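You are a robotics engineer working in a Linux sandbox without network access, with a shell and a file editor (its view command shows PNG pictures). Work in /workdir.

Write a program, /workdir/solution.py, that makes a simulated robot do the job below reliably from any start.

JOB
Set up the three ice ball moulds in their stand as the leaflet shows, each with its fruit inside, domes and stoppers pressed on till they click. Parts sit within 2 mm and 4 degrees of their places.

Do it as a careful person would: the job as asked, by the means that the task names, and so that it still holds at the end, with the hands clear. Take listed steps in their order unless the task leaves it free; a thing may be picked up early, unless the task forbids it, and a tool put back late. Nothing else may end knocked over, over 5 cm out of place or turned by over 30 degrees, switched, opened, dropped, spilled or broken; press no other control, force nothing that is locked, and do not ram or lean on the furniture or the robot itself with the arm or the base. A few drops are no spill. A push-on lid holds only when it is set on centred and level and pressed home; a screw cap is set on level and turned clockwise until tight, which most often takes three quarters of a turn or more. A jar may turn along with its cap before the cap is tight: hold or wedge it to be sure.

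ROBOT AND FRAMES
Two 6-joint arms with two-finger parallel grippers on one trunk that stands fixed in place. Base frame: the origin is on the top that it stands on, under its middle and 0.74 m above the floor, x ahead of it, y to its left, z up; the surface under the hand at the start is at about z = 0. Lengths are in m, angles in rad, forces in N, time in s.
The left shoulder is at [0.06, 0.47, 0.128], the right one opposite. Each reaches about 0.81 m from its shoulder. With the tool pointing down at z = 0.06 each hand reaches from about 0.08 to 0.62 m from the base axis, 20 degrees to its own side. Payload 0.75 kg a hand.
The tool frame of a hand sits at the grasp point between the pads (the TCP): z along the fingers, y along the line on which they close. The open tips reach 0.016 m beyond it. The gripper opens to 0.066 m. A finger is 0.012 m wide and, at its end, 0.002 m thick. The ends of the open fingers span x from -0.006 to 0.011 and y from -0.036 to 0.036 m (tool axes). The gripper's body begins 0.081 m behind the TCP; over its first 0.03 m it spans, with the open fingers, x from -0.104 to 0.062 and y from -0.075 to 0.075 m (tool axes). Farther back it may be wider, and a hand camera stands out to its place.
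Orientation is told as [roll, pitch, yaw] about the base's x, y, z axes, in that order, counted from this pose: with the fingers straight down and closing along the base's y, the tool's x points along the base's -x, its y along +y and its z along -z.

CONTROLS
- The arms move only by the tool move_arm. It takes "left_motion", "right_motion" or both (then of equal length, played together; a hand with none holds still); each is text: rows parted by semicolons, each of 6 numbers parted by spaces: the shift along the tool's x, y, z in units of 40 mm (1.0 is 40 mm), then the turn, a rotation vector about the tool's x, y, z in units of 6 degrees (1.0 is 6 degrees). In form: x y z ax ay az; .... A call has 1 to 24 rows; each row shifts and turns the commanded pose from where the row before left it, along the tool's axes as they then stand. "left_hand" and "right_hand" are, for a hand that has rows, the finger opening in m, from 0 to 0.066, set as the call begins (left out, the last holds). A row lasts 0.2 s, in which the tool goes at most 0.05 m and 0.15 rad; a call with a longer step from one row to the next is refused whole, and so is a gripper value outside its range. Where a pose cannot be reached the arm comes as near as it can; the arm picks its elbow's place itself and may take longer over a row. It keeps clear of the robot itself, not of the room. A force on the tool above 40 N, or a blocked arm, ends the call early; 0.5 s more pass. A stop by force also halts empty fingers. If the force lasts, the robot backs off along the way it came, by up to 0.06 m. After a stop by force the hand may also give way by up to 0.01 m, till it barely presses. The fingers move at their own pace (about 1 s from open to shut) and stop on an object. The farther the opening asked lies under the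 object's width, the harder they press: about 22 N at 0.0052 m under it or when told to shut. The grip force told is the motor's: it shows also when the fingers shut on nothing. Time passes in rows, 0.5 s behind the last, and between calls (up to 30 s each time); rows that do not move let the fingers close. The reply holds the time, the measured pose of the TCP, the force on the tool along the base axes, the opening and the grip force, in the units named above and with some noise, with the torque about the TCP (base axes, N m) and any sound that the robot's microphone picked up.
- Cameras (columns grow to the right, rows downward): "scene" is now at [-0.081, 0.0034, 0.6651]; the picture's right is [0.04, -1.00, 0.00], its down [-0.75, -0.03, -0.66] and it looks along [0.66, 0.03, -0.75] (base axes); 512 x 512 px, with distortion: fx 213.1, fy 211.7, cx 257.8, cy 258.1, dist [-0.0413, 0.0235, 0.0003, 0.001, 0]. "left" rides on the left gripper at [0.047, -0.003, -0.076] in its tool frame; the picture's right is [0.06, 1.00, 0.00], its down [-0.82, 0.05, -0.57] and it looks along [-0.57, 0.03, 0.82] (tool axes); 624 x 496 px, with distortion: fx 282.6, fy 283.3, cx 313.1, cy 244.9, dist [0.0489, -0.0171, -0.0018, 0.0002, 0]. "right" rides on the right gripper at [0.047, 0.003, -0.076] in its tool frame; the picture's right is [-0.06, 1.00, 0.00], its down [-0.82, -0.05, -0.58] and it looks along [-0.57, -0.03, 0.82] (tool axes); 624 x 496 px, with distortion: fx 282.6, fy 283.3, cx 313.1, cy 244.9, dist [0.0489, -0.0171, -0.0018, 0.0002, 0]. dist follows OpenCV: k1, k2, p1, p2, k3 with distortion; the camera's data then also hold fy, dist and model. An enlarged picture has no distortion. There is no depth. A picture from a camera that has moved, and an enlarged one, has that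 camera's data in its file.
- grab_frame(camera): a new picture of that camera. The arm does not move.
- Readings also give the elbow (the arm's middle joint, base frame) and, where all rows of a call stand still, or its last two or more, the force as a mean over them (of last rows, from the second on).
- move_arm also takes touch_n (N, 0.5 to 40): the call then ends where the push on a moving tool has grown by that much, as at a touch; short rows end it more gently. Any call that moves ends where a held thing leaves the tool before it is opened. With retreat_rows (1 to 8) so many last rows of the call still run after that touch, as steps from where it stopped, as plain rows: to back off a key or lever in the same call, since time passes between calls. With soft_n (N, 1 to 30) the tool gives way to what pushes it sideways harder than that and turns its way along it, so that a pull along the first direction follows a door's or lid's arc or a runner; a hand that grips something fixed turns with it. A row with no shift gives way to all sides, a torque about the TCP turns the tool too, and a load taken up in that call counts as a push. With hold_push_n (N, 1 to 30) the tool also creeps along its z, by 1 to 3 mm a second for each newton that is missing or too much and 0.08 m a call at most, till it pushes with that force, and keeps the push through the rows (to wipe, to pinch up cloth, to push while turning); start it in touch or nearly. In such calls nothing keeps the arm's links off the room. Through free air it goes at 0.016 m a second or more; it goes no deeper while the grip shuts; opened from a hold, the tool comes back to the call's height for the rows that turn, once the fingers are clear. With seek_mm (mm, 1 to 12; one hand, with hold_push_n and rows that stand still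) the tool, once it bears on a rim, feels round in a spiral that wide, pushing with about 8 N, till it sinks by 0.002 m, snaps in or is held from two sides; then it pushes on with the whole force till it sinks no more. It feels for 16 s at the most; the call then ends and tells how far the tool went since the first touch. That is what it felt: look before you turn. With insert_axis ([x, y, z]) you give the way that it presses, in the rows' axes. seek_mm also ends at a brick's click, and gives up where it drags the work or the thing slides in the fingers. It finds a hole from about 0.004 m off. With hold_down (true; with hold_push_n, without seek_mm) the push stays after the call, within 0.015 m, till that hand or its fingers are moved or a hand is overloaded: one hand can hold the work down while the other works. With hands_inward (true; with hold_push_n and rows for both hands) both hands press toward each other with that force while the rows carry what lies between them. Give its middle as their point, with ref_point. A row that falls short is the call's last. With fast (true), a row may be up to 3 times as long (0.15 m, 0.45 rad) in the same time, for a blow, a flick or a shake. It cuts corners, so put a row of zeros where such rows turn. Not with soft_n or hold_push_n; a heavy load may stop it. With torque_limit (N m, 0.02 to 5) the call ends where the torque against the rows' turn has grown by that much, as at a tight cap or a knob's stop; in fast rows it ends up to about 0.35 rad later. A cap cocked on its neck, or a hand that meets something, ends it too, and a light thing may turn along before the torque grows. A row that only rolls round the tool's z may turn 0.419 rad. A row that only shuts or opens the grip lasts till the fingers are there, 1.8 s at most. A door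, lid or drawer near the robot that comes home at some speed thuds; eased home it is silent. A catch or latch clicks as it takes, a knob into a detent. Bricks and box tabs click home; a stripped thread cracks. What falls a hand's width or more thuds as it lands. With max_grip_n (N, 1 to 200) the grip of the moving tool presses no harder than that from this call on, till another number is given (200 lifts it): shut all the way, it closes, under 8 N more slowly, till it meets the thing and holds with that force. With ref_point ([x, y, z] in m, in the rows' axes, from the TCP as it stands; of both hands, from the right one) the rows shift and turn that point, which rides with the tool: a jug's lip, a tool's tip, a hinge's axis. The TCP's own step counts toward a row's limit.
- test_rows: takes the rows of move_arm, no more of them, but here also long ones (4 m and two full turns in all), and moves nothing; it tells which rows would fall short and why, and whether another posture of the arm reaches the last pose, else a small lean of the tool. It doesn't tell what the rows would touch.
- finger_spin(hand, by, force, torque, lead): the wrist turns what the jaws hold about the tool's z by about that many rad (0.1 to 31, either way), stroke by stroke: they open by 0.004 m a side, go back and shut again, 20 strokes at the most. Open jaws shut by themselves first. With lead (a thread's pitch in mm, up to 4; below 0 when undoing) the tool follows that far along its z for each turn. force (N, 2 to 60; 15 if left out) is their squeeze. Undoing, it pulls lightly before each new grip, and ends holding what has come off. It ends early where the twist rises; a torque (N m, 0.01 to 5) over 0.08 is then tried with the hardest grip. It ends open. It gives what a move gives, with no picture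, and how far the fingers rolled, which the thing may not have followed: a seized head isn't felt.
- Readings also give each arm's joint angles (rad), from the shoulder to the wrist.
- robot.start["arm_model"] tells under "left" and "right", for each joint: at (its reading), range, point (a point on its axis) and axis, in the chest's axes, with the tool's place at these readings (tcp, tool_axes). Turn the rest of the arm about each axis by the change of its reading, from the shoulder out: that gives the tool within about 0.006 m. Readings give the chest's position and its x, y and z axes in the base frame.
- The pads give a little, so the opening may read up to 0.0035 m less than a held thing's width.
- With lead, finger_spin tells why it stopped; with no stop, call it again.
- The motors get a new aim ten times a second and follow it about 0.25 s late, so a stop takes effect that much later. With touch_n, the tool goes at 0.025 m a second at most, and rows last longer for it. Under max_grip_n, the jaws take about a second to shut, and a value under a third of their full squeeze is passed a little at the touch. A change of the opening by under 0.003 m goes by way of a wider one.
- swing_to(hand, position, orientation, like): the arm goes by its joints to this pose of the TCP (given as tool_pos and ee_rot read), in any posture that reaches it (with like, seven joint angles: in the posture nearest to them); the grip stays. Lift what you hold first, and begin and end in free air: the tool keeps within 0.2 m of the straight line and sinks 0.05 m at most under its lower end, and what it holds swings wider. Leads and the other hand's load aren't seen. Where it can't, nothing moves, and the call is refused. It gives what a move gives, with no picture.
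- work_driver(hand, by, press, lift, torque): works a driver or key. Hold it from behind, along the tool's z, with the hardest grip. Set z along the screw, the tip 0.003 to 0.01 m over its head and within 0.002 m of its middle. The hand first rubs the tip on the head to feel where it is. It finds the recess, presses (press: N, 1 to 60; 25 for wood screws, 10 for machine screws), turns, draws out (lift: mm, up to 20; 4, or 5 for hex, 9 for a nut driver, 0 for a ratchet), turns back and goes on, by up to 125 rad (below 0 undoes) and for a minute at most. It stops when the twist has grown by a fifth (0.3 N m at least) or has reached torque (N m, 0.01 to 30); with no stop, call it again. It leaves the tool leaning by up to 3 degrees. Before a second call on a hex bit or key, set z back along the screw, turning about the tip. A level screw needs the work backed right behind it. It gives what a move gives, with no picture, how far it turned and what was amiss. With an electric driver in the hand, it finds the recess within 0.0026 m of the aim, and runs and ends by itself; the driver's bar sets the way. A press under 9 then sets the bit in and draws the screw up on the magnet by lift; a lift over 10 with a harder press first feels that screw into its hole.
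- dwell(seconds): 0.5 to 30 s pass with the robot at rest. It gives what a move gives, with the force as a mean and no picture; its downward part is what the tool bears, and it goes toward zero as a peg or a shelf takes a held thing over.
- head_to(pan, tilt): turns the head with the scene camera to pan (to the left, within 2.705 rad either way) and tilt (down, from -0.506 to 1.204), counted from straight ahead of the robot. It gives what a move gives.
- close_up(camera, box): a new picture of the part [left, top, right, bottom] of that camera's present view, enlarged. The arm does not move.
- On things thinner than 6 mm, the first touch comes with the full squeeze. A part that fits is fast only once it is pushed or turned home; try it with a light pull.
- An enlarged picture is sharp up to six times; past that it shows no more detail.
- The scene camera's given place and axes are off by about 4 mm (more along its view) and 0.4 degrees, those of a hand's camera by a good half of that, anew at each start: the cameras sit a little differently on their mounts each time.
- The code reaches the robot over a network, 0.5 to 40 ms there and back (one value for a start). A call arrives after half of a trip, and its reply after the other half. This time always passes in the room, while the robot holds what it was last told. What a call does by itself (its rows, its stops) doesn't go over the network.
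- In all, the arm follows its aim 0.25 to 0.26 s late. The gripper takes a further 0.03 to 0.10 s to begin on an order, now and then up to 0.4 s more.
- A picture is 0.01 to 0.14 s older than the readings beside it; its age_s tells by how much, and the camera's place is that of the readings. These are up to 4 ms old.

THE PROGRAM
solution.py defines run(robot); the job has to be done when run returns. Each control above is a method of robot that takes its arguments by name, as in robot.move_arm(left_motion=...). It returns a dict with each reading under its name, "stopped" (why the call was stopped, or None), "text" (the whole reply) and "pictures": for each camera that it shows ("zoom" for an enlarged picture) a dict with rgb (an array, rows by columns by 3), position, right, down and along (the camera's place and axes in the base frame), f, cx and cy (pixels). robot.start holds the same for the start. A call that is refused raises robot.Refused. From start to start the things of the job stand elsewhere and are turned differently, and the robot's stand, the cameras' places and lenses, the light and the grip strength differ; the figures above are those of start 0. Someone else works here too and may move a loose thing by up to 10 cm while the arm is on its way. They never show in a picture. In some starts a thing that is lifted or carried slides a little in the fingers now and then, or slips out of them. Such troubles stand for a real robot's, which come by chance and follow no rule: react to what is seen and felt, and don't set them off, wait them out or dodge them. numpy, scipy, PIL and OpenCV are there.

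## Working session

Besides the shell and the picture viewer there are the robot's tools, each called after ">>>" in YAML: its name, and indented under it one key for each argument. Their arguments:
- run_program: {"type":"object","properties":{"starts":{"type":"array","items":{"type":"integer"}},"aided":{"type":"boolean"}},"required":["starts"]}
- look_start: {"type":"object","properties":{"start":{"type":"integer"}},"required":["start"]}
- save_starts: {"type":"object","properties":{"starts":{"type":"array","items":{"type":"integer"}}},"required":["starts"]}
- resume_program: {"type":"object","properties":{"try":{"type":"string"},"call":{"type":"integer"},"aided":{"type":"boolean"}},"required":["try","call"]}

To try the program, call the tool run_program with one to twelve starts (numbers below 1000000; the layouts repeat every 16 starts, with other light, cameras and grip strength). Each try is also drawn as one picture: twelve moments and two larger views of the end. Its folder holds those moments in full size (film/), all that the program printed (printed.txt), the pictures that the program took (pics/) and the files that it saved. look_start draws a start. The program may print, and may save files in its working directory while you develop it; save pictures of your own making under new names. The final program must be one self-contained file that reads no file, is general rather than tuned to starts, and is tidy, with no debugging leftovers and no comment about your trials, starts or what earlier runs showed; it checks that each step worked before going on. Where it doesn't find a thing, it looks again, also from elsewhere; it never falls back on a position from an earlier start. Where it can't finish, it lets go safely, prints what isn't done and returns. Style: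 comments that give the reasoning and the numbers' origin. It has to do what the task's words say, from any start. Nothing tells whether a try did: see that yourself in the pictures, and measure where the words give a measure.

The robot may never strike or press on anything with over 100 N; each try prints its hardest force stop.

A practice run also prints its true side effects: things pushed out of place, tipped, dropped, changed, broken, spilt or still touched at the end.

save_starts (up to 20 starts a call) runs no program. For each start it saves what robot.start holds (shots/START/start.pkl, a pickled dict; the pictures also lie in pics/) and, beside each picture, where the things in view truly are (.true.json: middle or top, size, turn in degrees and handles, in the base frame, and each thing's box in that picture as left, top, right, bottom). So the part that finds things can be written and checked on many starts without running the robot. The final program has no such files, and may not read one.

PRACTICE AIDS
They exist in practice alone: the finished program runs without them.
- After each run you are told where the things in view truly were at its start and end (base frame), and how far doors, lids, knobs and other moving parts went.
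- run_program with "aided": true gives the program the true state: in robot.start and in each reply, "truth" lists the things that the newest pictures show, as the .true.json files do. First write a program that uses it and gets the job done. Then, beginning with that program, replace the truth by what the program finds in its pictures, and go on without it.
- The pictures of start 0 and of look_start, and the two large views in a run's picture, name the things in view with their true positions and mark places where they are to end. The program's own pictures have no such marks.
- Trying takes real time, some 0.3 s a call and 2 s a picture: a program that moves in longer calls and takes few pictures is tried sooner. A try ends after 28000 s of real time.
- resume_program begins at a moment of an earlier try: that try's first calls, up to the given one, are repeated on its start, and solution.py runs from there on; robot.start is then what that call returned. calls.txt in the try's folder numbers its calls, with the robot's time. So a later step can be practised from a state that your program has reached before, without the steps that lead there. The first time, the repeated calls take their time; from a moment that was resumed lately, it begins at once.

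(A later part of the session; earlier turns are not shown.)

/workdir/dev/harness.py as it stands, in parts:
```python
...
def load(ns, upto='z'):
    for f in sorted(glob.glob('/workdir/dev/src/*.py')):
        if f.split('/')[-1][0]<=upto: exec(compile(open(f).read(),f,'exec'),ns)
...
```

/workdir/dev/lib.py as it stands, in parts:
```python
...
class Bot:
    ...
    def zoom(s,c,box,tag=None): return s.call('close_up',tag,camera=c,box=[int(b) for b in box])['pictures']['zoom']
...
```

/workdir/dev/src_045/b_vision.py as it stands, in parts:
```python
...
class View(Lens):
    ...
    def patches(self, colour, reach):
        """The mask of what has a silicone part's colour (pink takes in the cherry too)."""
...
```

>>> run_program:
  starts: [440,441,442,443,444,445,446,447,448,449,450,451]

```text
start 440: the program ran to its end; ended at 660 s after 438 calls; force stops 0; side effects: none; picture: runs/045_start440/film.png
truly, at the start (base frame, m): mould cup middle [0.19, 0.362, 0.018], turned -66.0 degrees; cherry middle [0.437, 0.437, 0.011], turned -17.0 degrees; mould cup middle [0.421, 0.266, 0.029], turned 70.0 degrees; melon ball middle [0.198, 0.266, 0.012], turned 62.0 degrees; mould cup middle [0.27, 0.424, 0.029], turned -92.0 degrees; green grape middle [0.4, 0.074, 0.01], turned 167.0 degrees; mould dome middle [0.212, -0.252, 0.028], turned -14.0 degrees; mould stopper middle [0.175, 0.088, 0.012], turned 149.0 degrees; mould dome middle [0.396, -0.042, 0.021], turned -157.0 degrees; mould stopper middle [0.425, -0.116, 0.012], turned 14.0 degrees; mould dome middle [0.394, -0.32, 0.032], turned 68.0 degrees; mould stopper middle [0.428, 0.023, 0.012], turned 174.0 degrees; ice mould stand middle [0.28, 0.05, 0.012], turned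 -90.0 degrees; fruit board middle [0.325, 0.318, 0.007], turned -90.0 degrees; dome board middle [0.332, -0.244, 0.01], turned -104.0 degrees; ice ball moulds leaflet middle [0.578, 0.034, 0.133], turned -90.0 degrees
truly, at the end (base frame, m): mould cup middle [0.286, 0.126, 0.028], turned -111.0 degrees; mould cup middle [0.285, 0.05, 0.028], turned 100.0 degrees; melon ball middle [0.285, 0.049, 0.028], turned 2.0 degrees; mould cup middle [0.285, -0.026, 0.028], turned 147.0 degrees; green grape middle [0.284, -0.027, 0.026], turned -177.0 degrees; mould dome middle [0.286, 0.126, 0.06], turned -119.0 degrees; mould stopper middle [0.286, 0.126, 0.083], turned 164.0 degrees; mould dome middle [0.285, 0.05, 0.06], turned -143.0 degrees; mould stopper middle [0.285, 0.05, 0.083], turned 106.0 degrees; mould dome middle [0.285, -0.026, 0.06], turned 114.0 degrees; mould stopper middle [0.285, -0.026, 0.083], turned 174.0 degrees; fruit board middle [0.325, 0.318, 0.007], turned -90.0 degrees; dome board middle [0.332, -0.244, 0.01], turned -104.0 degrees; checked tea towel middle [0.267, 0.699, 0.019], its own corners [[0.354, 0.665, 0.01], [0.28, 0.741, 0.001], [0.174, 0.782, 0.001], [0.284, 0.634, 0.042]], 20% lying open; cocktail napkin middle [0.105, 0.698, 0.015], its own corners [[0.082, 0.72, 0.004], [0.071, 0.82, 0.001], [0.094, 0.636, 0.033], [0.187, 0.652, 0.001]], 32% lying open
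All three moulds are set up.

start 441: the program ran to its end; ended at 614 s after 421 calls; force stops 0; side effects: none; picture: runs/045_start441/film.png
truly, at the start (base frame, m): mould cup middle [0.202, 0.414, 0.024], turned -157.0 degrees; cherry middle [0.187, 0.202, 0.011], turned -145.0 degrees; mould cup middle [0.398, 0.13, 0.018], turned 77.0 degrees; melon ball middle [0.286, 0.27, 0.023], turned -61.0 degrees; mould cup middle [0.42, 0.354, 0.029], turned -114.0 degrees; green grape middle [0.404, 0.459, 0.01], turned -16.0 degrees; mould dome middle [0.354, -0.361, 0.028], turned 92.0 degrees; mould stopper middle [0.27, -0.137, 0.023], turned -92.0 degrees; mould dome middle [0.167, -0.336, 0.026], turned 142.0 degrees; mould stopper middle [0.45, -0.326, 0.012], turned 10.0 degrees; mould dome middle [0.175, -0.158, 0.027], turned 54.0 degrees; mould stopper middle [0.414, -0.032, 0.012], turned -90.0 degrees; ice mould stand middle [0.28, 0.05, 0.012], turned -90.0 degrees; dome board middle [0.291, -0.232, 0.01], turned -93.0 degrees; fruit board middle [0.325, 0.312, 0.007], turned -90.0 degrees; ice ball moulds leaflet middle [0.582, 0.054, 0.133], turned -89.0 degrees
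truly, at the end (base frame, m): mould cup middle [0.285, 0.126, 0.028], turned 161.0 degrees; mould cup middle [0.285, 0.051, 0.028], turned 91.0 degrees; melon ball middle [0.285, 0.05, 0.028], turned -1.0 degrees; mould cup middle [0.284, -0.026, 0.028], turned -175.0 degrees; green grape middle [0.285, -0.025, 0.026], turned -91.0 degrees; mould dome middle [0.285, 0.126, 0.06], turned -101.0 degrees; mould stopper middle [0.285, 0.126, 0.083], turned -77.0 degrees; mould dome middle [0.285, 0.051, 0.06], turned -43.0 degrees; mould stopper middle [0.285, 0.051, 0.083], turned 28.0 degrees; mould dome middle [0.284, -0.026, 0.06], turned -34.0 degrees; mould stopper middle [0.284, -0.026, 0.083], turned -45.0 degrees; fruit board middle [0.325, 0.312, 0.007], turned -90.0 degrees; dome board middle [0.291, -0.232, 0.01], turned -93.0 degrees; checked tea towel middle [0.267, 0.7, 0.019], its own corners [[0.354, 0.665, 0.01], [0.28, 0.741, 0.001], [0.174, 0.782, 0.001], [0.284, 0.634, 0.042]], 20% lying open; cocktail napkin middle [0.105, 0.698, 0.015], its own corners [[0.082, 0.72, 0.004], [0.071, 0.82, 0.001], [0.094, 0.636, 0.033], [0.187, 0.652, 0.001]], 32% lying open
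Looking again: the teal dome slipped out of the fingers.
All three moulds are set up.

start 442: the program ran to its end; ended at 529 s after 372 calls; force stops 0; side effects: none; picture: runs/045_start442/film.png
truly, at the start (base frame, m): mould cup middle [0.4, 0.343, 0.024], turned 78.0 degrees; cherry middle [0.345, 0.178, 0.011], turned 77.0 degrees; mould cup middle [0.282, 0.328, 0.029], turned 26.0 degrees; melon ball middle [0.175, 0.401, 0.023], turned -13.0 degrees; mould cup middle [0.136, 0.277, 0.018], turned 25.0 degrees; green grape middle [0.358, 0.47, 0.01], turned 96.0 degrees; mould dome middle [0.124, -0.194, 0.021], turned -49.0 degrees; mould stopper middle [0.362, -0.266, 0.023], turned 136.0 degrees; mould dome middle [0.346, -0.198, 0.032], turned -87.0 degrees; mould stopper middle [0.19, -0.26, 0.023], turned -70.0 degrees; mould dome middle [0.375, 0.055, 0.021], turned -168.0 degrees; mould stopper middle [0.122, -0.098, 0.012], turned 64.0 degrees; ice mould stand middle [0.23, 0.05, 0.012], turned -90.0 degrees; ice ball moulds leaflet middle [0.552, 0.083, 0.133], turned -92.0 degrees; dome board middle [0.275, -0.218, 0.01], turned -90.0 degrees; fruit board middle [0.275, 0.318, 0.007], turned -90.0 degrees
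truly, at the end (base frame, m): mould cup middle [0.235, 0.126, 0.028], turned -28.0 degrees; cherry middle [0.235, 0.126, 0.027], turned 92.0 degrees; mould cup middle [0.235, 0.051, 0.028], turned -5.0 degrees; mould cup middle [0.236, -0.026, 0.028], turned -20.0 degrees; green grape middle [0.236, -0.026, 0.026], turned 20.0 degrees; mould dome middle [0.235, 0.126, 0.06], turned -95.0 degrees; mould stopper middle [0.235, 0.126, 0.083], turned -150.0 degrees; mould dome middle [0.235, 0.051, 0.06], turned -58.0 degrees; mould stopper middle [0.235, 0.051, 0.083], turned -72.0 degrees; mould dome middle [0.236, -0.026, 0.06], turned 161.0 degrees; mould stopper middle [0.236, -0.026, 0.083], turned 63.0 degrees; fruit board middle [0.275, 0.318, 0.007], turned -90.0 degrees; dome board middle [0.275, -0.218, 0.01], turned -90.0 degrees; checked tea towel middle [0.217, 0.7, 0.019], its own corners [[0.304, 0.665, 0.01], [0.23, 0.741, 0.001], [0.124, 0.782, 0.001], [0.234, 0.634, 0.042]], 20% lying open; ice ball moulds leaflet middle [0.552, 0.083, 0.133], turned -92.0 degrees
All three moulds are set up.

start 443: the program ran to its end; ended at 549 s after 375 calls; force stops 0; side effects: none; picture: runs/045_start443/film.png
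truly, at the start (base frame, m): mould cup middle [0.143, 0.35, 0.018], turned -16.0 degrees; cherry middle [0.399, 0.408, 0.011], turned -19.0 degrees; mould cup middle [0.241, 0.44, 0.026], turned -141.0 degrees; melon ball middle [0.191, 0.182, 0.012], turned -174.0 degrees; mould cup middle [0.35, 0.069, 0.018], turned 53.0 degrees; green grape middle [0.139, 0.27, 0.01], turned -71.0 degrees; mould dome middle [0.382, -0.325, 0.027], turned 19.0 degrees; mould stopper middle [0.225, -0.358, 0.012], turned 41.0 degrees; mould dome middle [0.121, -0.092, 0.021], turned -146.0 degrees; mould stopper middle [0.222, -0.115, 0.023], turned 38.0 degrees; mould dome middle [0.275, -0.181, 0.032], turned -171.0 degrees; mould stopper middle [0.294, -0.281, 0.023], turned -127.0 degrees; ice mould stand middle [0.23, 0.05, 0.012], turned -90.0 degrees; ice ball moulds leaflet middle [0.514, 0.045, 0.133], turned -93.0 degrees; dome board middle [0.275, -0.218, 0.01], turned -90.0 degrees; fruit board middle [0.275, 0.318, 0.007], turned -90.0 degrees
truly, at the end (base frame, m): mould cup middle [0.235, 0.127, 0.028], turned -16.0 degrees; cherry middle [0.235, 0.126, 0.027], turned -78.0 degrees; mould cup middle [0.235, 0.051, 0.028], turned 70.0 degrees; mould cup middle [0.235, -0.025, 0.028], turned 75.0 degrees; mould dome middle [0.235, 0.127, 0.06], turned 104.0 degrees; mould stopper middle [0.235, 0.127, 0.083], turned -3.0 degrees; mould dome middle [0.235, 0.051, 0.06], turned -146.0 degrees; mould stopper middle [0.235, 0.051, 0.083], turned 54.0 degrees; mould dome middle [0.235, -0.025, 0.06], turned -158.0 degrees; mould stopper middle [0.235, -0.025, 0.083], turned -156.0 degrees; fruit board middle [0.275, 0.318, 0.007], turned -90.0 degrees; dome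 board middle [0.275, -0.218, 0.01], turned -90.0 degrees; checked tea towel middle [0.217, 0.7, 0.019], its own corners [[0.304, 0.665, 0.01], [0.23, 0.741, 0.001], [0.124, 0.782, 0.001], [0.234, 0.634, 0.042]], 20% lying open
All three moulds are set up.

start 444: the program ran to its end; ended at 563 s after 385 calls; force stops 0; side effects: none; picture: runs/045_start444/film.png
truly, at the start (base frame, m): mould cup middle [0.431, 0.405, 0.029], turned 103.0 degrees; cherry middle [0.253, 0.404, 0.022], turned -100.0 degrees; mould cup middle [0.417, 0.254, 0.029], turned -67.0 degrees; melon ball middle [0.357, 0.102, 0.012], turned 89.0 degrees; mould cup middle [0.232, 0.482, 0.018], turned -113.0 degrees; green grape middle [0.172, 0.236, 0.01], turned -168.0 degrees; mould dome middle [0.202, -0.374, 0.026], turned 158.0 degrees; mould stopper middle [0.438, -0.334, 0.012], turned 75.0 degrees; mould dome middle [0.174, -0.065, 0.021], turned 55.0 degrees; mould stopper middle [0.345, -0.387, 0.009], turned 11.0 degrees; mould dome middle [0.346, -0.174, 0.032], turned -95.0 degrees; mould stopper middle [0.43, -0.036, 0.012], turned -36.0 degrees; dome board middle [0.306, -0.256, 0.01], turned -78.0 degrees; ice mould stand middle [0.28, 0.05, 0.012], turned -90.0 degrees; ice ball moulds leaflet middle [0.596, 0.063, 0.133], turned -94.0 degrees; fruit board middle [0.338, 0.339, 0.007], turned -88.0 degrees
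truly, at the end (base frame, m): mould cup middle [0.285, 0.126, 0.028], turned 60.0 degrees; mould cup middle [0.285, 0.05, 0.028], turned -98.0 degrees; melon ball middle [0.285, 0.05, 0.028], turned 58.0 degrees; mould cup middle [0.285, -0.025, 0.028], turned -144.0 degrees; mould dome middle [0.285, 0.126, 0.06], turned 59.0 degrees; mould stopper middle [0.285, 0.126, 0.083], turned 136.0 degrees; mould dome middle [0.285, 0.05, 0.06], turned 69.0 degrees; mould stopper middle [0.285, 0.05, 0.083], turned 45.0 degrees; mould dome middle [0.285, -0.025, 0.06], turned -81.0 degrees; mould stopper middle [0.285, -0.025, 0.083], turned -50.0 degrees; fruit board middle [0.338, 0.339, 0.007], turned -88.0 degrees; dome board middle [0.306, -0.256, 0.01], turned -78.0 degrees; checked tea towel middle [0.267, 0.7, 0.019], its own corners [[0.354, 0.665, 0.01], [0.28, 0.741, 0.001], [0.174, 0.782, 0.001], [0.284, 0.634, 0.042]], 20% lying open; cocktail napkin middle [0.105, 0.698, 0.015], its own corners [[0.082, 0.72, 0.004], [0.071, 0.82, 0.001], [0.094, 0.636, 0.033], [0.187, 0.652, 0.001]], 32% lying open
All three moulds are set up.

start 445: the program ran to its end; ended at 701 s after 468 calls; force stops 0; side effects: none; picture: runs/045_start445/film.png
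truly, at the start (base frame, m): mould cup middle [0.38, 0.241, 0.029], turned 159.0 degrees; cherry middle [0.438, 0.181, 0.011], turned 179.0 degrees; mould cup middle [0.476, 0.323, 0.023], turned 33.0 degrees; melon ball middle [0.259, 0.444, 0.023], turned 120.0 degrees; mould cup middle [0.39, 0.057, 0.018], turned 17.0 degrees; green grape middle [0.299, 0.367, 0.021], turned 19.0 degrees; mould dome middle [0.399, -0.382, 0.022], turned 105.0 degrees; mould stopper middle [0.39, -0.069, 0.012], turned 79.0 degrees; mould dome middle [0.176, -0.054, 0.021], turned 177.0 degrees; mould stopper middle [0.41, -0.217, 0.009], turned 79.0 degrees; mould dome middle [0.207, -0.39, 0.021], turned 38.0 degrees; mould stopper middle [0.291, -0.342, 0.023], turned -135.0 degrees; dome board middle [0.289, -0.245, 0.01], turned -92.0 degrees; ice mould stand middle [0.28, 0.05, 0.012], turned -90.0 degrees; fruit board middle [0.35, 0.331, 0.007], turned -93.0 degrees; ice ball moulds leaflet middle [0.588, 0.034, 0.133], turned -86.0 degrees
truly, at the end (base frame, m): mould cup middle [0.285, 0.127, 0.028], turned 129.0 degrees; cherry middle [0.285, 0.126, 0.027], turned -91.0 degrees; mould cup middle [0.286, 0.05, 0.028], turned -49.0 degrees; mould cup middle [0.285, -0.025, 0.028], turned 18.0 degrees; green grape middle [0.284, -0.025, 0.026], turned 20.0 degrees; mould dome middle [0.285, 0.127, 0.06], turned -171.0 degrees; mould stopper middle [0.285, 0.127, 0.083], turned 48.0 degrees; mould dome middle [0.286, 0.05, 0.06], turned -173.0 degrees; mould stopper middle [0.286, 0.05, 0.083], turned 44.0 degrees; mould dome middle [0.285, -0.025, 0.06], turned 70.0 degrees; mould stopper middle [0.285, -0.025, 0.083], turned -105.0 degrees; fruit board middle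 [0.35, 0.331, 0.007], turned -93.0 degrees; dome board middle [0.289, -0.245, 0.01], turned -92.0 degrees; checked tea towel middle [0.267, 0.7, 0.019], its own corners [[0.354, 0.665, 0.01], [0.28, 0.741, 0.001], [0.174, 0.782, 0.001], [0.284, 0.634, 0.042]], 20% lying open; cocktail napkin middle [0.105, 0.698, 0.015], its own corners [[0.082, 0.72, 0.004], [0.071, 0.82, 0.001], [0.094, 0.636, 0.033], [0.187, 0.652, 0.001]], 32% lying open; ice mould stand middle [0.28, 0.05, 0.012], turned -90.0 degrees
Looking again: the blue stopper has moved.
All three moulds are set up.

start 446: the program ran to its end; ended at 551 s after 377 calls; force stops 0; side effects: none; picture: runs/045_start446/film.png
truly, at the start (base frame, m): mould cup middle [0.474, 0.317, 0.018], turned 26.0 degrees; cherry middle [0.206, 0.241, 0.011], turned 87.0 degrees; mould cup middle [0.288, 0.4, 0.029], turned 2.0 degrees; melon ball middle [0.175, 0.099, 0.012], turned 166.0 degrees; mould cup middle [0.399, 0.412, 0.029], turned -174.0 degrees; green grape middle [0.355, 0.32, 0.021], turned 93.0 degrees; mould dome middle [0.402, -0.332, 0.029], turned 24.0 degrees; mould stopper middle [0.365, -0.035, 0.012], turned -10.0 degrees; mould dome middle [0.229, -0.219, 0.029], turned -37.0 degrees; mould stopper middle [0.47, -0.247, 0.012], turned 56.0 degrees; mould dome middle [0.401, -0.125, 0.032], turned 30.0 degrees; mould stopper middle [0.177, -0.302, 0.012], turned 1.0 degrees; dome board middle [0.339, -0.211, 0.01], turned -90.0 degrees; fruit board middle [0.335, 0.304, 0.007], turned -86.0 degrees; ice mould stand middle [0.28, 0.05, 0.012], turned -90.0 degrees; ice ball moulds leaflet middle [0.604, 0.02, 0.133], turned -89.0 degrees
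truly, at the end (base frame, m): mould cup middle [0.285, 0.126, 0.028], turned -33.0 degrees; mould cup middle [0.285, 0.051, 0.028], turned -27.0 degrees; mould cup middle [0.285, -0.026, 0.028], turned 123.0 degrees; green grape middle [0.285, -0.027, 0.026], turned 46.0 degrees; mould dome middle [0.285, 0.126, 0.06], turned -169.0 degrees; mould stopper middle [0.285, 0.126, 0.083], turned -40.0 degrees; mould dome middle [0.285, 0.051, 0.06], turned -139.0 degrees; mould stopper middle [0.285, 0.051, 0.083], turned 86.0 degrees; mould dome middle [0.285, -0.026, 0.06], turned 40.0 degrees; mould stopper middle [0.285, -0.026, 0.083], turned -58.0 degrees; fruit board middle [0.335, 0.304, 0.007], turned -86.0 degrees; dome board middle [0.339, -0.211, 0.01], turned -90.0 degrees; checked tea towel middle [0.267, 0.7, 0.019], its own corners [[0.354, 0.665, 0.01], [0.28, 0.741, 0.001], [0.174, 0.782, 0.001], [0.284, 0.634, 0.042]], 20% lying open; cocktail napkin middle [0.105, 0.698, 0.015], its own corners [[0.082, 0.72, 0.004], [0.071, 0.82, 0.001], [0.094, 0.636, 0.033], [0.187, 0.652, 0.001]], 32% lying open
All three moulds are set up.

start 447: the program ran to its end; ended at 584 s after 414 calls; force stops 0; side effects: none; picture: runs/045_start447/film.png
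truly, at the start (base frame, m): mould cup middle [0.222, 0.33, 0.029], turned 171.0 degrees; cherry middle [0.296, 0.369, 0.022], turned -35.0 degrees; mould cup middle [0.318, 0.22, 0.029], turned -61.0 degrees; melon ball middle [0.172, 0.125, 0.012], turned -159.0 degrees; mould cup middle [0.439, 0.444, 0.018], turned -28.0 degrees; green grape middle [0.171, 0.194, 0.01], turned -22.0 degrees; mould dome middle [0.345, -0.301, 0.032], turned 170.0 degrees; mould stopper middle [0.36, 0.02, 0.012], turned -128.0 degrees; mould dome middle [0.405, -0.115, 0.032], turned -2.0 degrees; mould stopper middle [0.206, -0.277, 0.012], turned 23.0 degrees; mould dome middle [0.288, -0.384, 0.021], turned -5.0 degrees; mould stopper middle [0.322, -0.106, 0.023], turned -124.0 degrees; dome board middle [0.335, -0.216, 0.01], turned -86.0 degrees; ice mould stand middle [0.28, 0.05, 0.012], turned -90.0 degrees; fruit board middle [0.316, 0.315, 0.007], turned -94.0 degrees; ice ball moulds leaflet middle [0.602, 0.027, 0.133], turned -93.0 degrees
truly, at the end (base frame, m): mould cup middle [0.286, 0.126, 0.028], turned -173.0 degrees; cherry middle [0.285, 0.127, 0.027], turned -63.0 degrees; mould cup middle [0.285, 0.05, 0.028], turned -74.0 degrees; mould cup middle [0.285, -0.026, 0.028], turned -92.0 degrees; mould dome middle [0.286, 0.126, 0.06], turned -168.0 degrees; mould stopper middle [0.286, 0.126, 0.083], turned -130.0 degrees; mould dome middle [0.285, 0.05, 0.06], turned 13.0 degrees; mould stopper middle [0.285, 0.05, 0.083], turned 97.0 degrees; mould dome middle [0.285, -0.026, 0.06], turned 37.0 degrees; mould stopper middle [0.285, -0.026, 0.083], turned -155.0 degrees; fruit board middle [0.316, 0.315, 0.007], turned -94.0 degrees; dome board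 middle [0.335, -0.216, 0.01], turned -86.0 degrees; checked tea towel middle [0.267, 0.699, 0.019], its own corners [[0.354, 0.665, 0.01], [0.28, 0.741, 0.001], [0.174, 0.782, 0.001], [0.284, 0.634, 0.042]], 20% lying open; cocktail napkin middle [0.105, 0.698, 0.015], its own corners [[0.082, 0.72, 0.004], [0.071, 0.82, 0.001], [0.094, 0.636, 0.033], [0.187, 0.652, 0.001]], 32% lying open
Looking again: the blue dome has moved.
Looking again: the blue dome slipped out of the fingers.
All three moulds are set up.

start 448: the program ran to its end; ended at 531 s after 373 calls; force stops 0; side effects: none; picture: runs/045_start448/film.png
truly, at the start (base frame, m): mould cup middle [0.421, 0.399, 0.029], turned -146.0 degrees; cherry middle [0.178, 0.232, 0.011], turned -111.0 degrees; mould cup middle [0.245, 0.399, 0.026], turned -146.0 degrees; melon ball middle [0.306, 0.237, 0.023], turned 162.0 degrees; mould cup middle [0.182, 0.12, 0.018], turned 166.0 degrees; green grape middle [0.366, 0.114, 0.01], turned -134.0 degrees; mould dome middle [0.21, -0.314, 0.027], turned -20.0 degrees; mould stopper middle [0.304, -0.255, 0.023], turned 77.0 degrees; mould dome middle [0.299, -0.375, 0.021], turned -9.0 degrees; mould stopper middle [0.171, -0.212, 0.012], turned -44.0 degrees; mould dome middle [0.386, 0.007, 0.021], turned 32.0 degrees; mould stopper middle [0.193, -0.14, 0.012], turned 128.0 degrees; fruit board middle [0.353, 0.331, 0.007], turned -93.0 degrees; ice mould stand middle [0.28, 0.05, 0.012], turned -90.0 degrees; dome board middle [0.325, -0.218, 0.01], turned -90.0 degrees; ice ball moulds leaflet middle [0.584, 0.04, 0.133], turned -93.0 degrees
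truly, at the end (base frame, m): mould cup middle [0.285, 0.126, 0.028], turned 169.0 degrees; mould cup middle [0.285, 0.05, 0.028], turned 154.0 degrees; melon ball middle [0.285, 0.051, 0.028], turned 150.0 degrees; mould cup middle [0.285, -0.026, 0.028], turned 108.0 degrees; green grape middle [0.286, -0.026, 0.026], turned 168.0 degrees; mould dome middle [0.285, 0.126, 0.06], turned -136.0 degrees; mould stopper middle [0.285, 0.126, 0.083], turned -58.0 degrees; mould dome middle [0.285, 0.05, 0.06], turned 24.0 degrees; mould stopper middle [0.285, 0.05, 0.083], turned -44.0 degrees; mould dome middle [0.285, -0.026, 0.06], turned 17.0 degrees; mould stopper middle [0.285, -0.026, 0.083], turned 111.0 degrees; fruit board middle [0.353, 0.331, 0.007], turned -93.0 degrees; dome board middle [0.325, -0.218, 0.01], turned -90.0 degrees; checked tea towel middle [0.267, 0.699, 0.019], its own corners [[0.354, 0.665, 0.01], [0.28, 0.741, 0.001], [0.174, 0.782, 0.001], [0.284, 0.634, 0.042]], 20% lying open; cocktail napkin middle [0.105, 0.698, 0.015], its own corners [[0.082, 0.72, 0.004], [0.071, 0.82, 0.001], [0.094, 0.636, 0.033], [0.187, 0.652, 0.001]], 32% lying open
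All three moulds are set up.

start 449: the program ran to its end; ended at 544 s after 387 calls; force stops 0; side effects: none; picture: runs/045_start449/film.png
truly, at the start (base frame, m): mould cup middle [0.42, -0.02, 0.018], turned 41.0 degrees; cherry middle [0.231, 0.393, 0.022], turned 87.0 degrees; mould cup middle [0.174, 0.079, 0.018], turned 179.0 degrees; melon ball middle [0.371, 0.286, 0.023], turned -85.0 degrees; mould cup middle [0.425, 0.178, 0.018], turned 73.0 degrees; green grape middle [0.315, 0.463, 0.01], turned -151.0 degrees; mould dome middle [0.301, -0.377, 0.021], turned 46.0 degrees; mould stopper middle [0.417, -0.291, 0.023], turned -34.0 degrees; mould dome middle [0.403, 0.089, 0.021], turned -72.0 degrees; mould stopper middle [0.186, -0.043, 0.012], turned 123.0 degrees; mould dome middle [0.324, -0.23, 0.032], turned 173.0 degrees; mould stopper middle [0.432, -0.087, 0.012], turned 162.0 degrees; dome board middle [0.323, -0.204, 0.01], turned -92.0 degrees; ice mould stand middle [0.28, 0.05, 0.012], turned -90.0 degrees; ice ball moulds leaflet middle [0.578, 0.046, 0.133], turned -89.0 degrees; fruit board middle [0.325, 0.318, 0.007], turned -90.0 degrees
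truly, at the end (base frame, m): mould cup middle [0.285, 0.126, 0.028], turned 42.0 degrees; mould cup middle [0.286, 0.05, 0.028], turned -166.0 degrees; melon ball middle [0.286, 0.05, 0.028], turned -114.0 degrees; mould cup middle [0.285, -0.026, 0.028], turned 57.0 degrees; mould dome middle [0.285, 0.126, 0.06], turned 137.0 degrees; mould stopper middle [0.285, 0.126, 0.083], turned 10.0 degrees; mould dome middle [0.286, 0.05, 0.06], turned -57.0 degrees; mould stopper middle [0.286, 0.05, 0.083], turned 76.0 degrees; mould dome middle [0.285, -0.026, 0.06], turned -157.0 degrees; mould stopper middle [0.285, -0.026, 0.083], turned -168.0 degrees; fruit board middle [0.325, 0.318, 0.007], turned -90.0 degrees; dome board middle [0.323, -0.204, 0.01], turned -92.0 degrees; checked tea towel middle [0.267, 0.7, 0.019], its own corners [[0.354, 0.665, 0.01], [0.28, 0.741, 0.001], [0.174, 0.782, 0.001], [0.284, 0.634, 0.042]], 20% lying open; cocktail napkin middle [0.105, 0.698, 0.015], its own corners [[0.082, 0.72, 0.004], [0.071, 0.82, 0.001], [0.094, 0.636, 0.033], [0.187, 0.652, 0.001]], 32% lying open; ice mould stand middle [0.28, 0.05, 0.012], turned -90.0 degrees
All three moulds are set up.

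start 450: the program ran to its end; ended at 576 s after 404 calls; force stops 0; side effects: none; picture: runs/045_start450/film.png
truly, at the start (base frame, m): mould cup middle [0.211, 0.279, 0.026], turned -91.0 degrees; cherry middle [0.321, 0.343, 0.022], turned 35.0 degrees; mould cup middle [0.399, 0.121, 0.018], turned -32.0 degrees; melon ball middle [0.315, 0.281, 0.023], turned -96.0 degrees; mould cup middle [0.413, 0.474, 0.018], turned 62.0 degrees; green grape middle [0.191, 0.207, 0.01], turned 12.0 degrees; mould dome middle [0.214, -0.322, 0.032], turned -14.0 degrees; mould stopper middle [0.221, -0.193, 0.023], turned 82.0 degrees; mould dome middle [0.304, -0.319, 0.032], turned -144.0 degrees; mould stopper middle [0.416, -0.275, 0.009], turned -98.0 degrees; mould dome middle [0.183, 0.022, 0.021], turned -76.0 degrees; mould stopper middle [0.447, -0.174, 0.012], turned -155.0 degrees; dome board middle [0.3, -0.227, 0.01], turned -97.0 degrees; ice ball moulds leaflet middle [0.562, 0.08, 0.133], turned -89.0 degrees; fruit board middle [0.325, 0.318, 0.007], turned -90.0 degrees; ice mould stand middle [0.28, 0.05, 0.012], turned -90.0 degrees
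truly, at the end (base frame, m): mould cup middle [0.285, 0.126, 0.028], turned -141.0 degrees; cherry middle [0.285, 0.126, 0.027], turned -10.0 degrees; mould cup middle [0.285, 0.05, 0.028], turned -33.0 degrees; melon ball middle [0.285, 0.051, 0.028], turned -109.0 degrees; mould cup middle [0.285, -0.027, 0.028], turned 4.0 degrees; mould dome middle [0.285, 0.126, 0.06], turned -29.0 degrees; mould stopper middle [0.285, 0.126, 0.083], turned 55.0 degrees; mould dome middle [0.285, 0.05, 0.06], turned -98.0 degrees; mould stopper middle [0.285, 0.05, 0.083], turned 91.0 degrees; mould dome middle [0.285, -0.027, 0.06], turned -75.0 degrees; mould stopper middle [0.285, -0.027, 0.083], turned -32.0 degrees; fruit board middle [0.325, 0.318, 0.007], turned -90.0 degrees; dome board middle [0.3, -0.227, 0.01], turned -97.0 degrees; checked tea towel middle [0.267, 0.699, 0.019], its own corners [[0.354, 0.665, 0.01], [0.28, 0.741, 0.001], [0.174, 0.782, 0.001], [0.284, 0.634, 0.042]], 20% lying open; cocktail napkin middle [0.105, 0.698, 0.015], its own corners [[0.082, 0.72, 0.004], [0.071, 0.82, 0.001], [0.094, 0.636, 0.033], [0.187, 0.652, 0.001]], 32% lying open; ice ball moulds leaflet middle [0.562, 0.08, 0.133], turned -89.0 degrees
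Looking again: the teal cup has moved.
All three moulds are set up.

start 451: the program ran to its end; ended at 550 s after 382 calls; force stops 0; side effects: none; picture: runs/045_start451/film.png
truly, at the start (base frame, m): mould cup middle [0.123, 0.336, 0.018], turned -70.0 degrees; cherry middle [0.372, 0.344, 0.022], turned -123.0 degrees; mould cup middle [0.2, 0.434, 0.029], turned 34.0 degrees; melon ball middle [0.334, 0.178, 0.012], turned 161.0 degrees; mould cup middle [0.12, 0.242, 0.018], turned 62.0 degrees; green grape middle [0.259, 0.223, 0.021], turned -176.0 degrees; mould dome middle [0.134, -0.111, 0.021], turned -103.0 degrees; mould stopper middle [0.3, -0.09, 0.012], turned -75.0 degrees; mould dome middle [0.349, -0.01, 0.021], turned 72.0 degrees; mould stopper middle [0.19, -0.349, 0.012], turned 32.0 degrees; mould dome middle [0.304, -0.379, 0.021], turned 113.0 degrees; mould stopper middle [0.162, -0.23, 0.012], turned 85.0 degrees; ice mould stand middle [0.23, 0.05, 0.012], turned -90.0 degrees; fruit board middle [0.287, 0.338, 0.007], turned -83.0 degrees; ice ball moulds leaflet middle [0.54, 0.057, 0.133], turned -93.0 degrees; dome board middle [0.275, -0.218, 0.01], turned -90.0 degrees
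truly, at the end (base frame, m): mould cup middle [0.236, 0.126, 0.028], turned -72.0 degrees; cherry middle [0.235, 0.125, 0.027], turned -167.0 degrees; mould cup middle [0.235, 0.051, 0.028], turned 3.0 degrees; melon ball middle [0.234, 0.05, 0.028], turned 131.0 degrees; mould cup middle [0.234, -0.026, 0.028], turned 90.0 degrees; green grape middle [0.234, -0.025, 0.026], turned 124.0 degrees; mould dome middle [0.236, 0.126, 0.06], turned -54.0 degrees; mould stopper middle [0.236, 0.126, 0.083], turned -45.0 degrees; mould dome middle [0.235, 0.051, 0.06], turned 88.0 degrees; mould stopper middle [0.235, 0.051, 0.083], turned -132.0 degrees; mould dome middle [0.234, -0.026, 0.06], turned 173.0 degrees; mould stopper middle [0.234, -0.026, 0.083], turned 38.0 degrees; fruit board middle [0.287, 0.338, 0.007], turned -83.0 degrees; dome board middle [0.275, -0.218, 0.01], turned -90.0 degrees; checked tea towel middle [0.217, 0.699, 0.019], its own corners [[0.304, 0.665, 0.01], [0.23, 0.741, 0.001], [0.124, 0.782, 0.001], [0.234, 0.634, 0.042]], 20% lying open
All three moulds are set up.
```

```bash
cd /workdir; cmp solution.py dev/built_045.py && echo same; ls runs/045_start441; cat runs/045_start44[157]/printed.txt
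```

```text
same
calls.txt
film
film.png
pics
printed.txt
solution.py
Looking again: the teal dome slipped out of the fingers.
All three moulds are set up.
Looking again: the blue stopper has moved.
All three moulds are set up.
Looking again: the blue dome has moved.
Looking again: the blue dome slipped out of the fingers.
All three moulds are set up.
```

View /workdir/runs/045_start447/film.png

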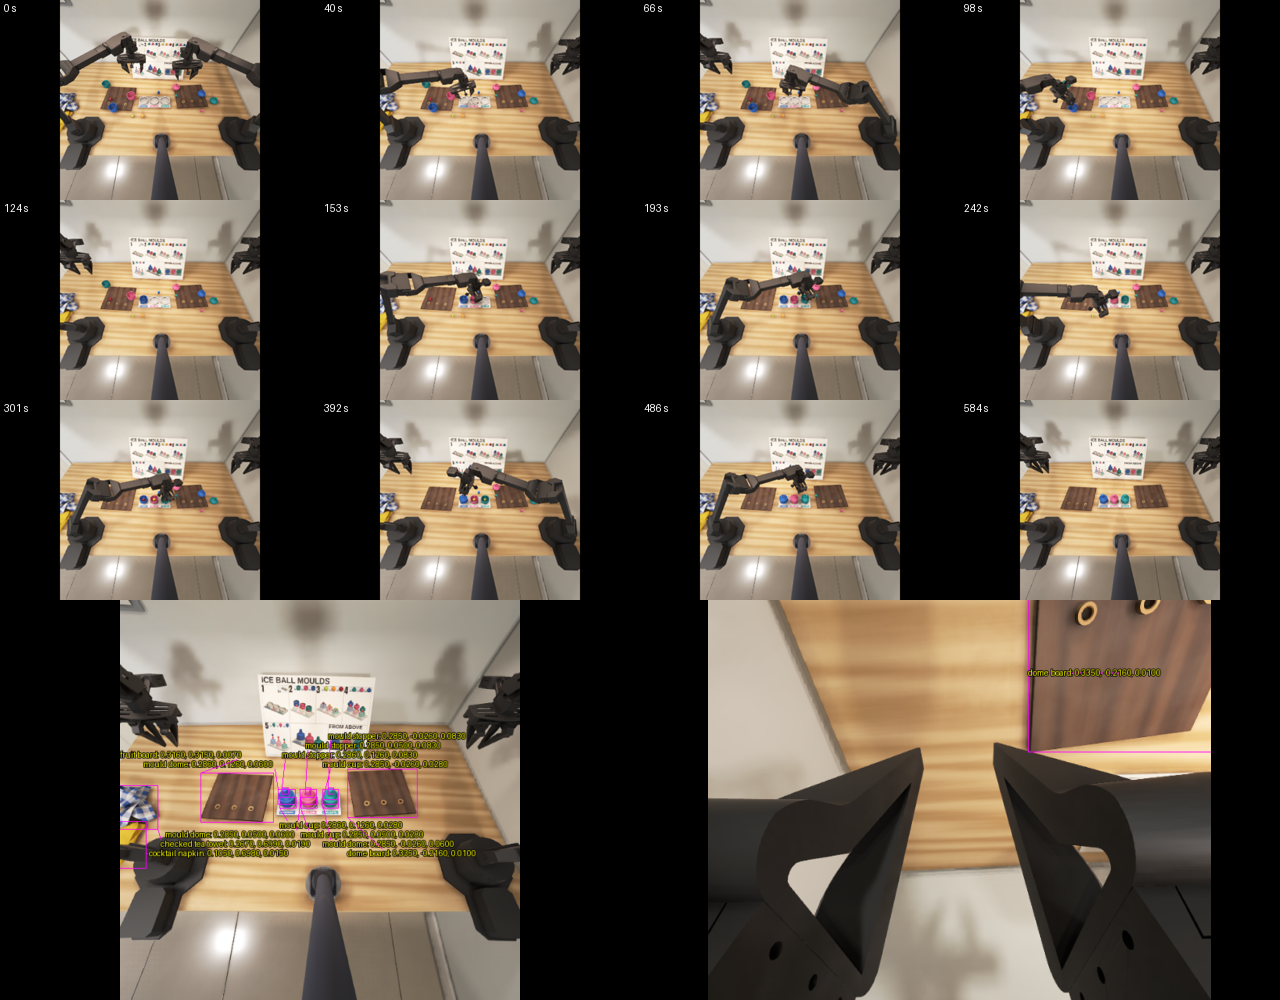

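```bash
cd /workdir; head -30 runs/045_start447/calls.txt | cut -c1-170; ls runs/045_start447/pics | wc -l; ls runs/045_start447/pics | head -20; cat dev/pp.py
```

```text
1 1.4 s swing_to
2 3.0 s swing_to
3 3.0 s close_up
4 3.0 s close_up
5 3.1 s close_up
6 22.2 s close_up
7 25.3 s move_arm
8 27.6 s move_arm
9 27.6 s close_up
10 31.4 s move_arm
11 33.7 s move_arm
12 33.8 s close_up
13 39.5 s move_arm
14 40.3 s move_arm
15 42.6 s move_arm
16 42.7 s close_up
17 46.0 s move_arm
18 48.4 s move_arm
19 48.4 s close_up
20 49.0 s close_up
21 54.5 s move_arm
22 58.0 s move_arm
23 60.4 s move_arm
24 60.4 s close_up
25 64.3 s move_arm
26 66.5 s move_arm
27 66.5 s close_up
28 72.2 s move_arm
29 74.8 s move_arm
30 74.8 s close_up
306
000_left.json
000_left.png
000_right.json
000_right.png
000_scene.json
000_scene.png
003_zoom.json
003_zoom.png
004_zoom.json
004_zoom.png
005_zoom.json
005_zoom.png
006_zoom.json
006_zoom.png
011_zoom.json
011_zoom.png
015_zoom.json
015_zoom.png
020_zoom.json
020_zoom.png
# montage of a run's own pictures: pp.py RUN NCOLS first last
import sys,glob,cv2,numpy as np
run,cols,a,b=sys.argv[1],int(sys.argv[2]),int(sys.argv[3]),int(sys.argv[4]); ims=[]
for f in sorted(glob.glob(f'/workdir/runs/{run}/pics/*.png')):
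    n=f.split('/')[-1]
    if a<=int(n.split('_')[0])<=b:
        im=cv2.imread(f); w=1320//cols; h=int(w*0.8); k=min(w/im.shape[1],h/im.shape[0]); im=cv2.resize(im,None,fx=k,fy=k,interpolation=cv2.INTER_AREA)
        o=np.zeros((h,w,3),np.uint8); o[:im.shape[0],:im.shape[1]]=im[:h,:w]
        cv2.putText(o,n[:-4],(3,16),0,0.55,(0,0,0),3); cv2.putText(o,n[:-4],(3,16),0,0.55,(255,255,255),1); ims.append(o)
while len(ims)%cols: ims.append(0*ims[0])
cv2.imwrite('/workdir/view/p.png',np.vstack([np.hstack(ims[i:i+cols]) for i in range(0,len(ims),cols)]))
```

```bash
cd /workdir; cat > dev/fr.py <<'E'
# for each try of a run: the stand in the last survey before the first dome is on, and in the last survey
import sys,glob,json,cv2,numpy as np
sys.path.insert(0,'/workdir/dev'); import harness
ns={}; harness.load(ns); ns['dbg']=ns['show']=lambda *a,**k:None
tiles=[]
for run in sorted(glob.glob(f'/workdir/runs/{sys.argv[1]}_*')):
    js=sorted(glob.glob(run+'/pics/*zoom.json')); J=[json.load(open(j)) for j in js]
    sv=[(j,d) for j,d in zip(js,J) if d['position'][2]>0.55 and abs(d['cx']-J[0]['cx'])<12 and abs(d['f']-J[0]['f'])<25 and abs(d['cy']-J[0]['cy'])<12]
    def view(j,d):
        d=dict(d); d['rgb']=cv2.imread(j[:-4]+'png')[...,::-1]; return ns['View'](d,ns['camera_pose'](d))
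    v=view(*sv[-1]); m=v.patches('teal',0); n,l,st,c=cv2.connectedComponentsWithStats(m)
    m2=v.patches('blue',0); n2,l2,st2,c2=cv2.connectedComponentsWithStats(m2)
    ok=lambda st,c:max(range(1,len(st)),key=lambda i:st[i,4]*(c[i,1]>0.25*v.size[1]))
    mid=(c[ok(st,c)]+c2[ok(st2,c2)])/2; x,y=mid.astype(int)
    crops=[cv2.imread(j[:-4]+'png')[max(0,y-50):y+60,x-110:x+110] for j,d in sv]
    crops=[cv2.resize(q,(220,110)) for q in crops]
    red=[(lambda q:((q[...,2]>1.8*q[...,1])&(q[...,2]>1.5*q[...,0]))[30:75,20:80].sum())(q.astype(float)) for q in crops]
    k=max(i for i,r in enumerate(red) if r>0.4*max(red))
    t=cv2.resize(np.hstack([crops[k],crops[-1]]),None,fx=1.45,fy=1.45,interpolation=cv2.INTER_CUBIC); cv2.putText(t,run[-3:],(3,16),0,0.6,(0,0,0),2); tiles.append(t)
if len(tiles)%2: tiles.append(0*tiles[0])
cv2.imwrite('/workdir/view/p.png',np.vstack([np.hstack(tiles[i:i+2]) for i in range(0,len(tiles),2)]))
E
python3 dev/fr.py 045
```

```text
(no output)
```

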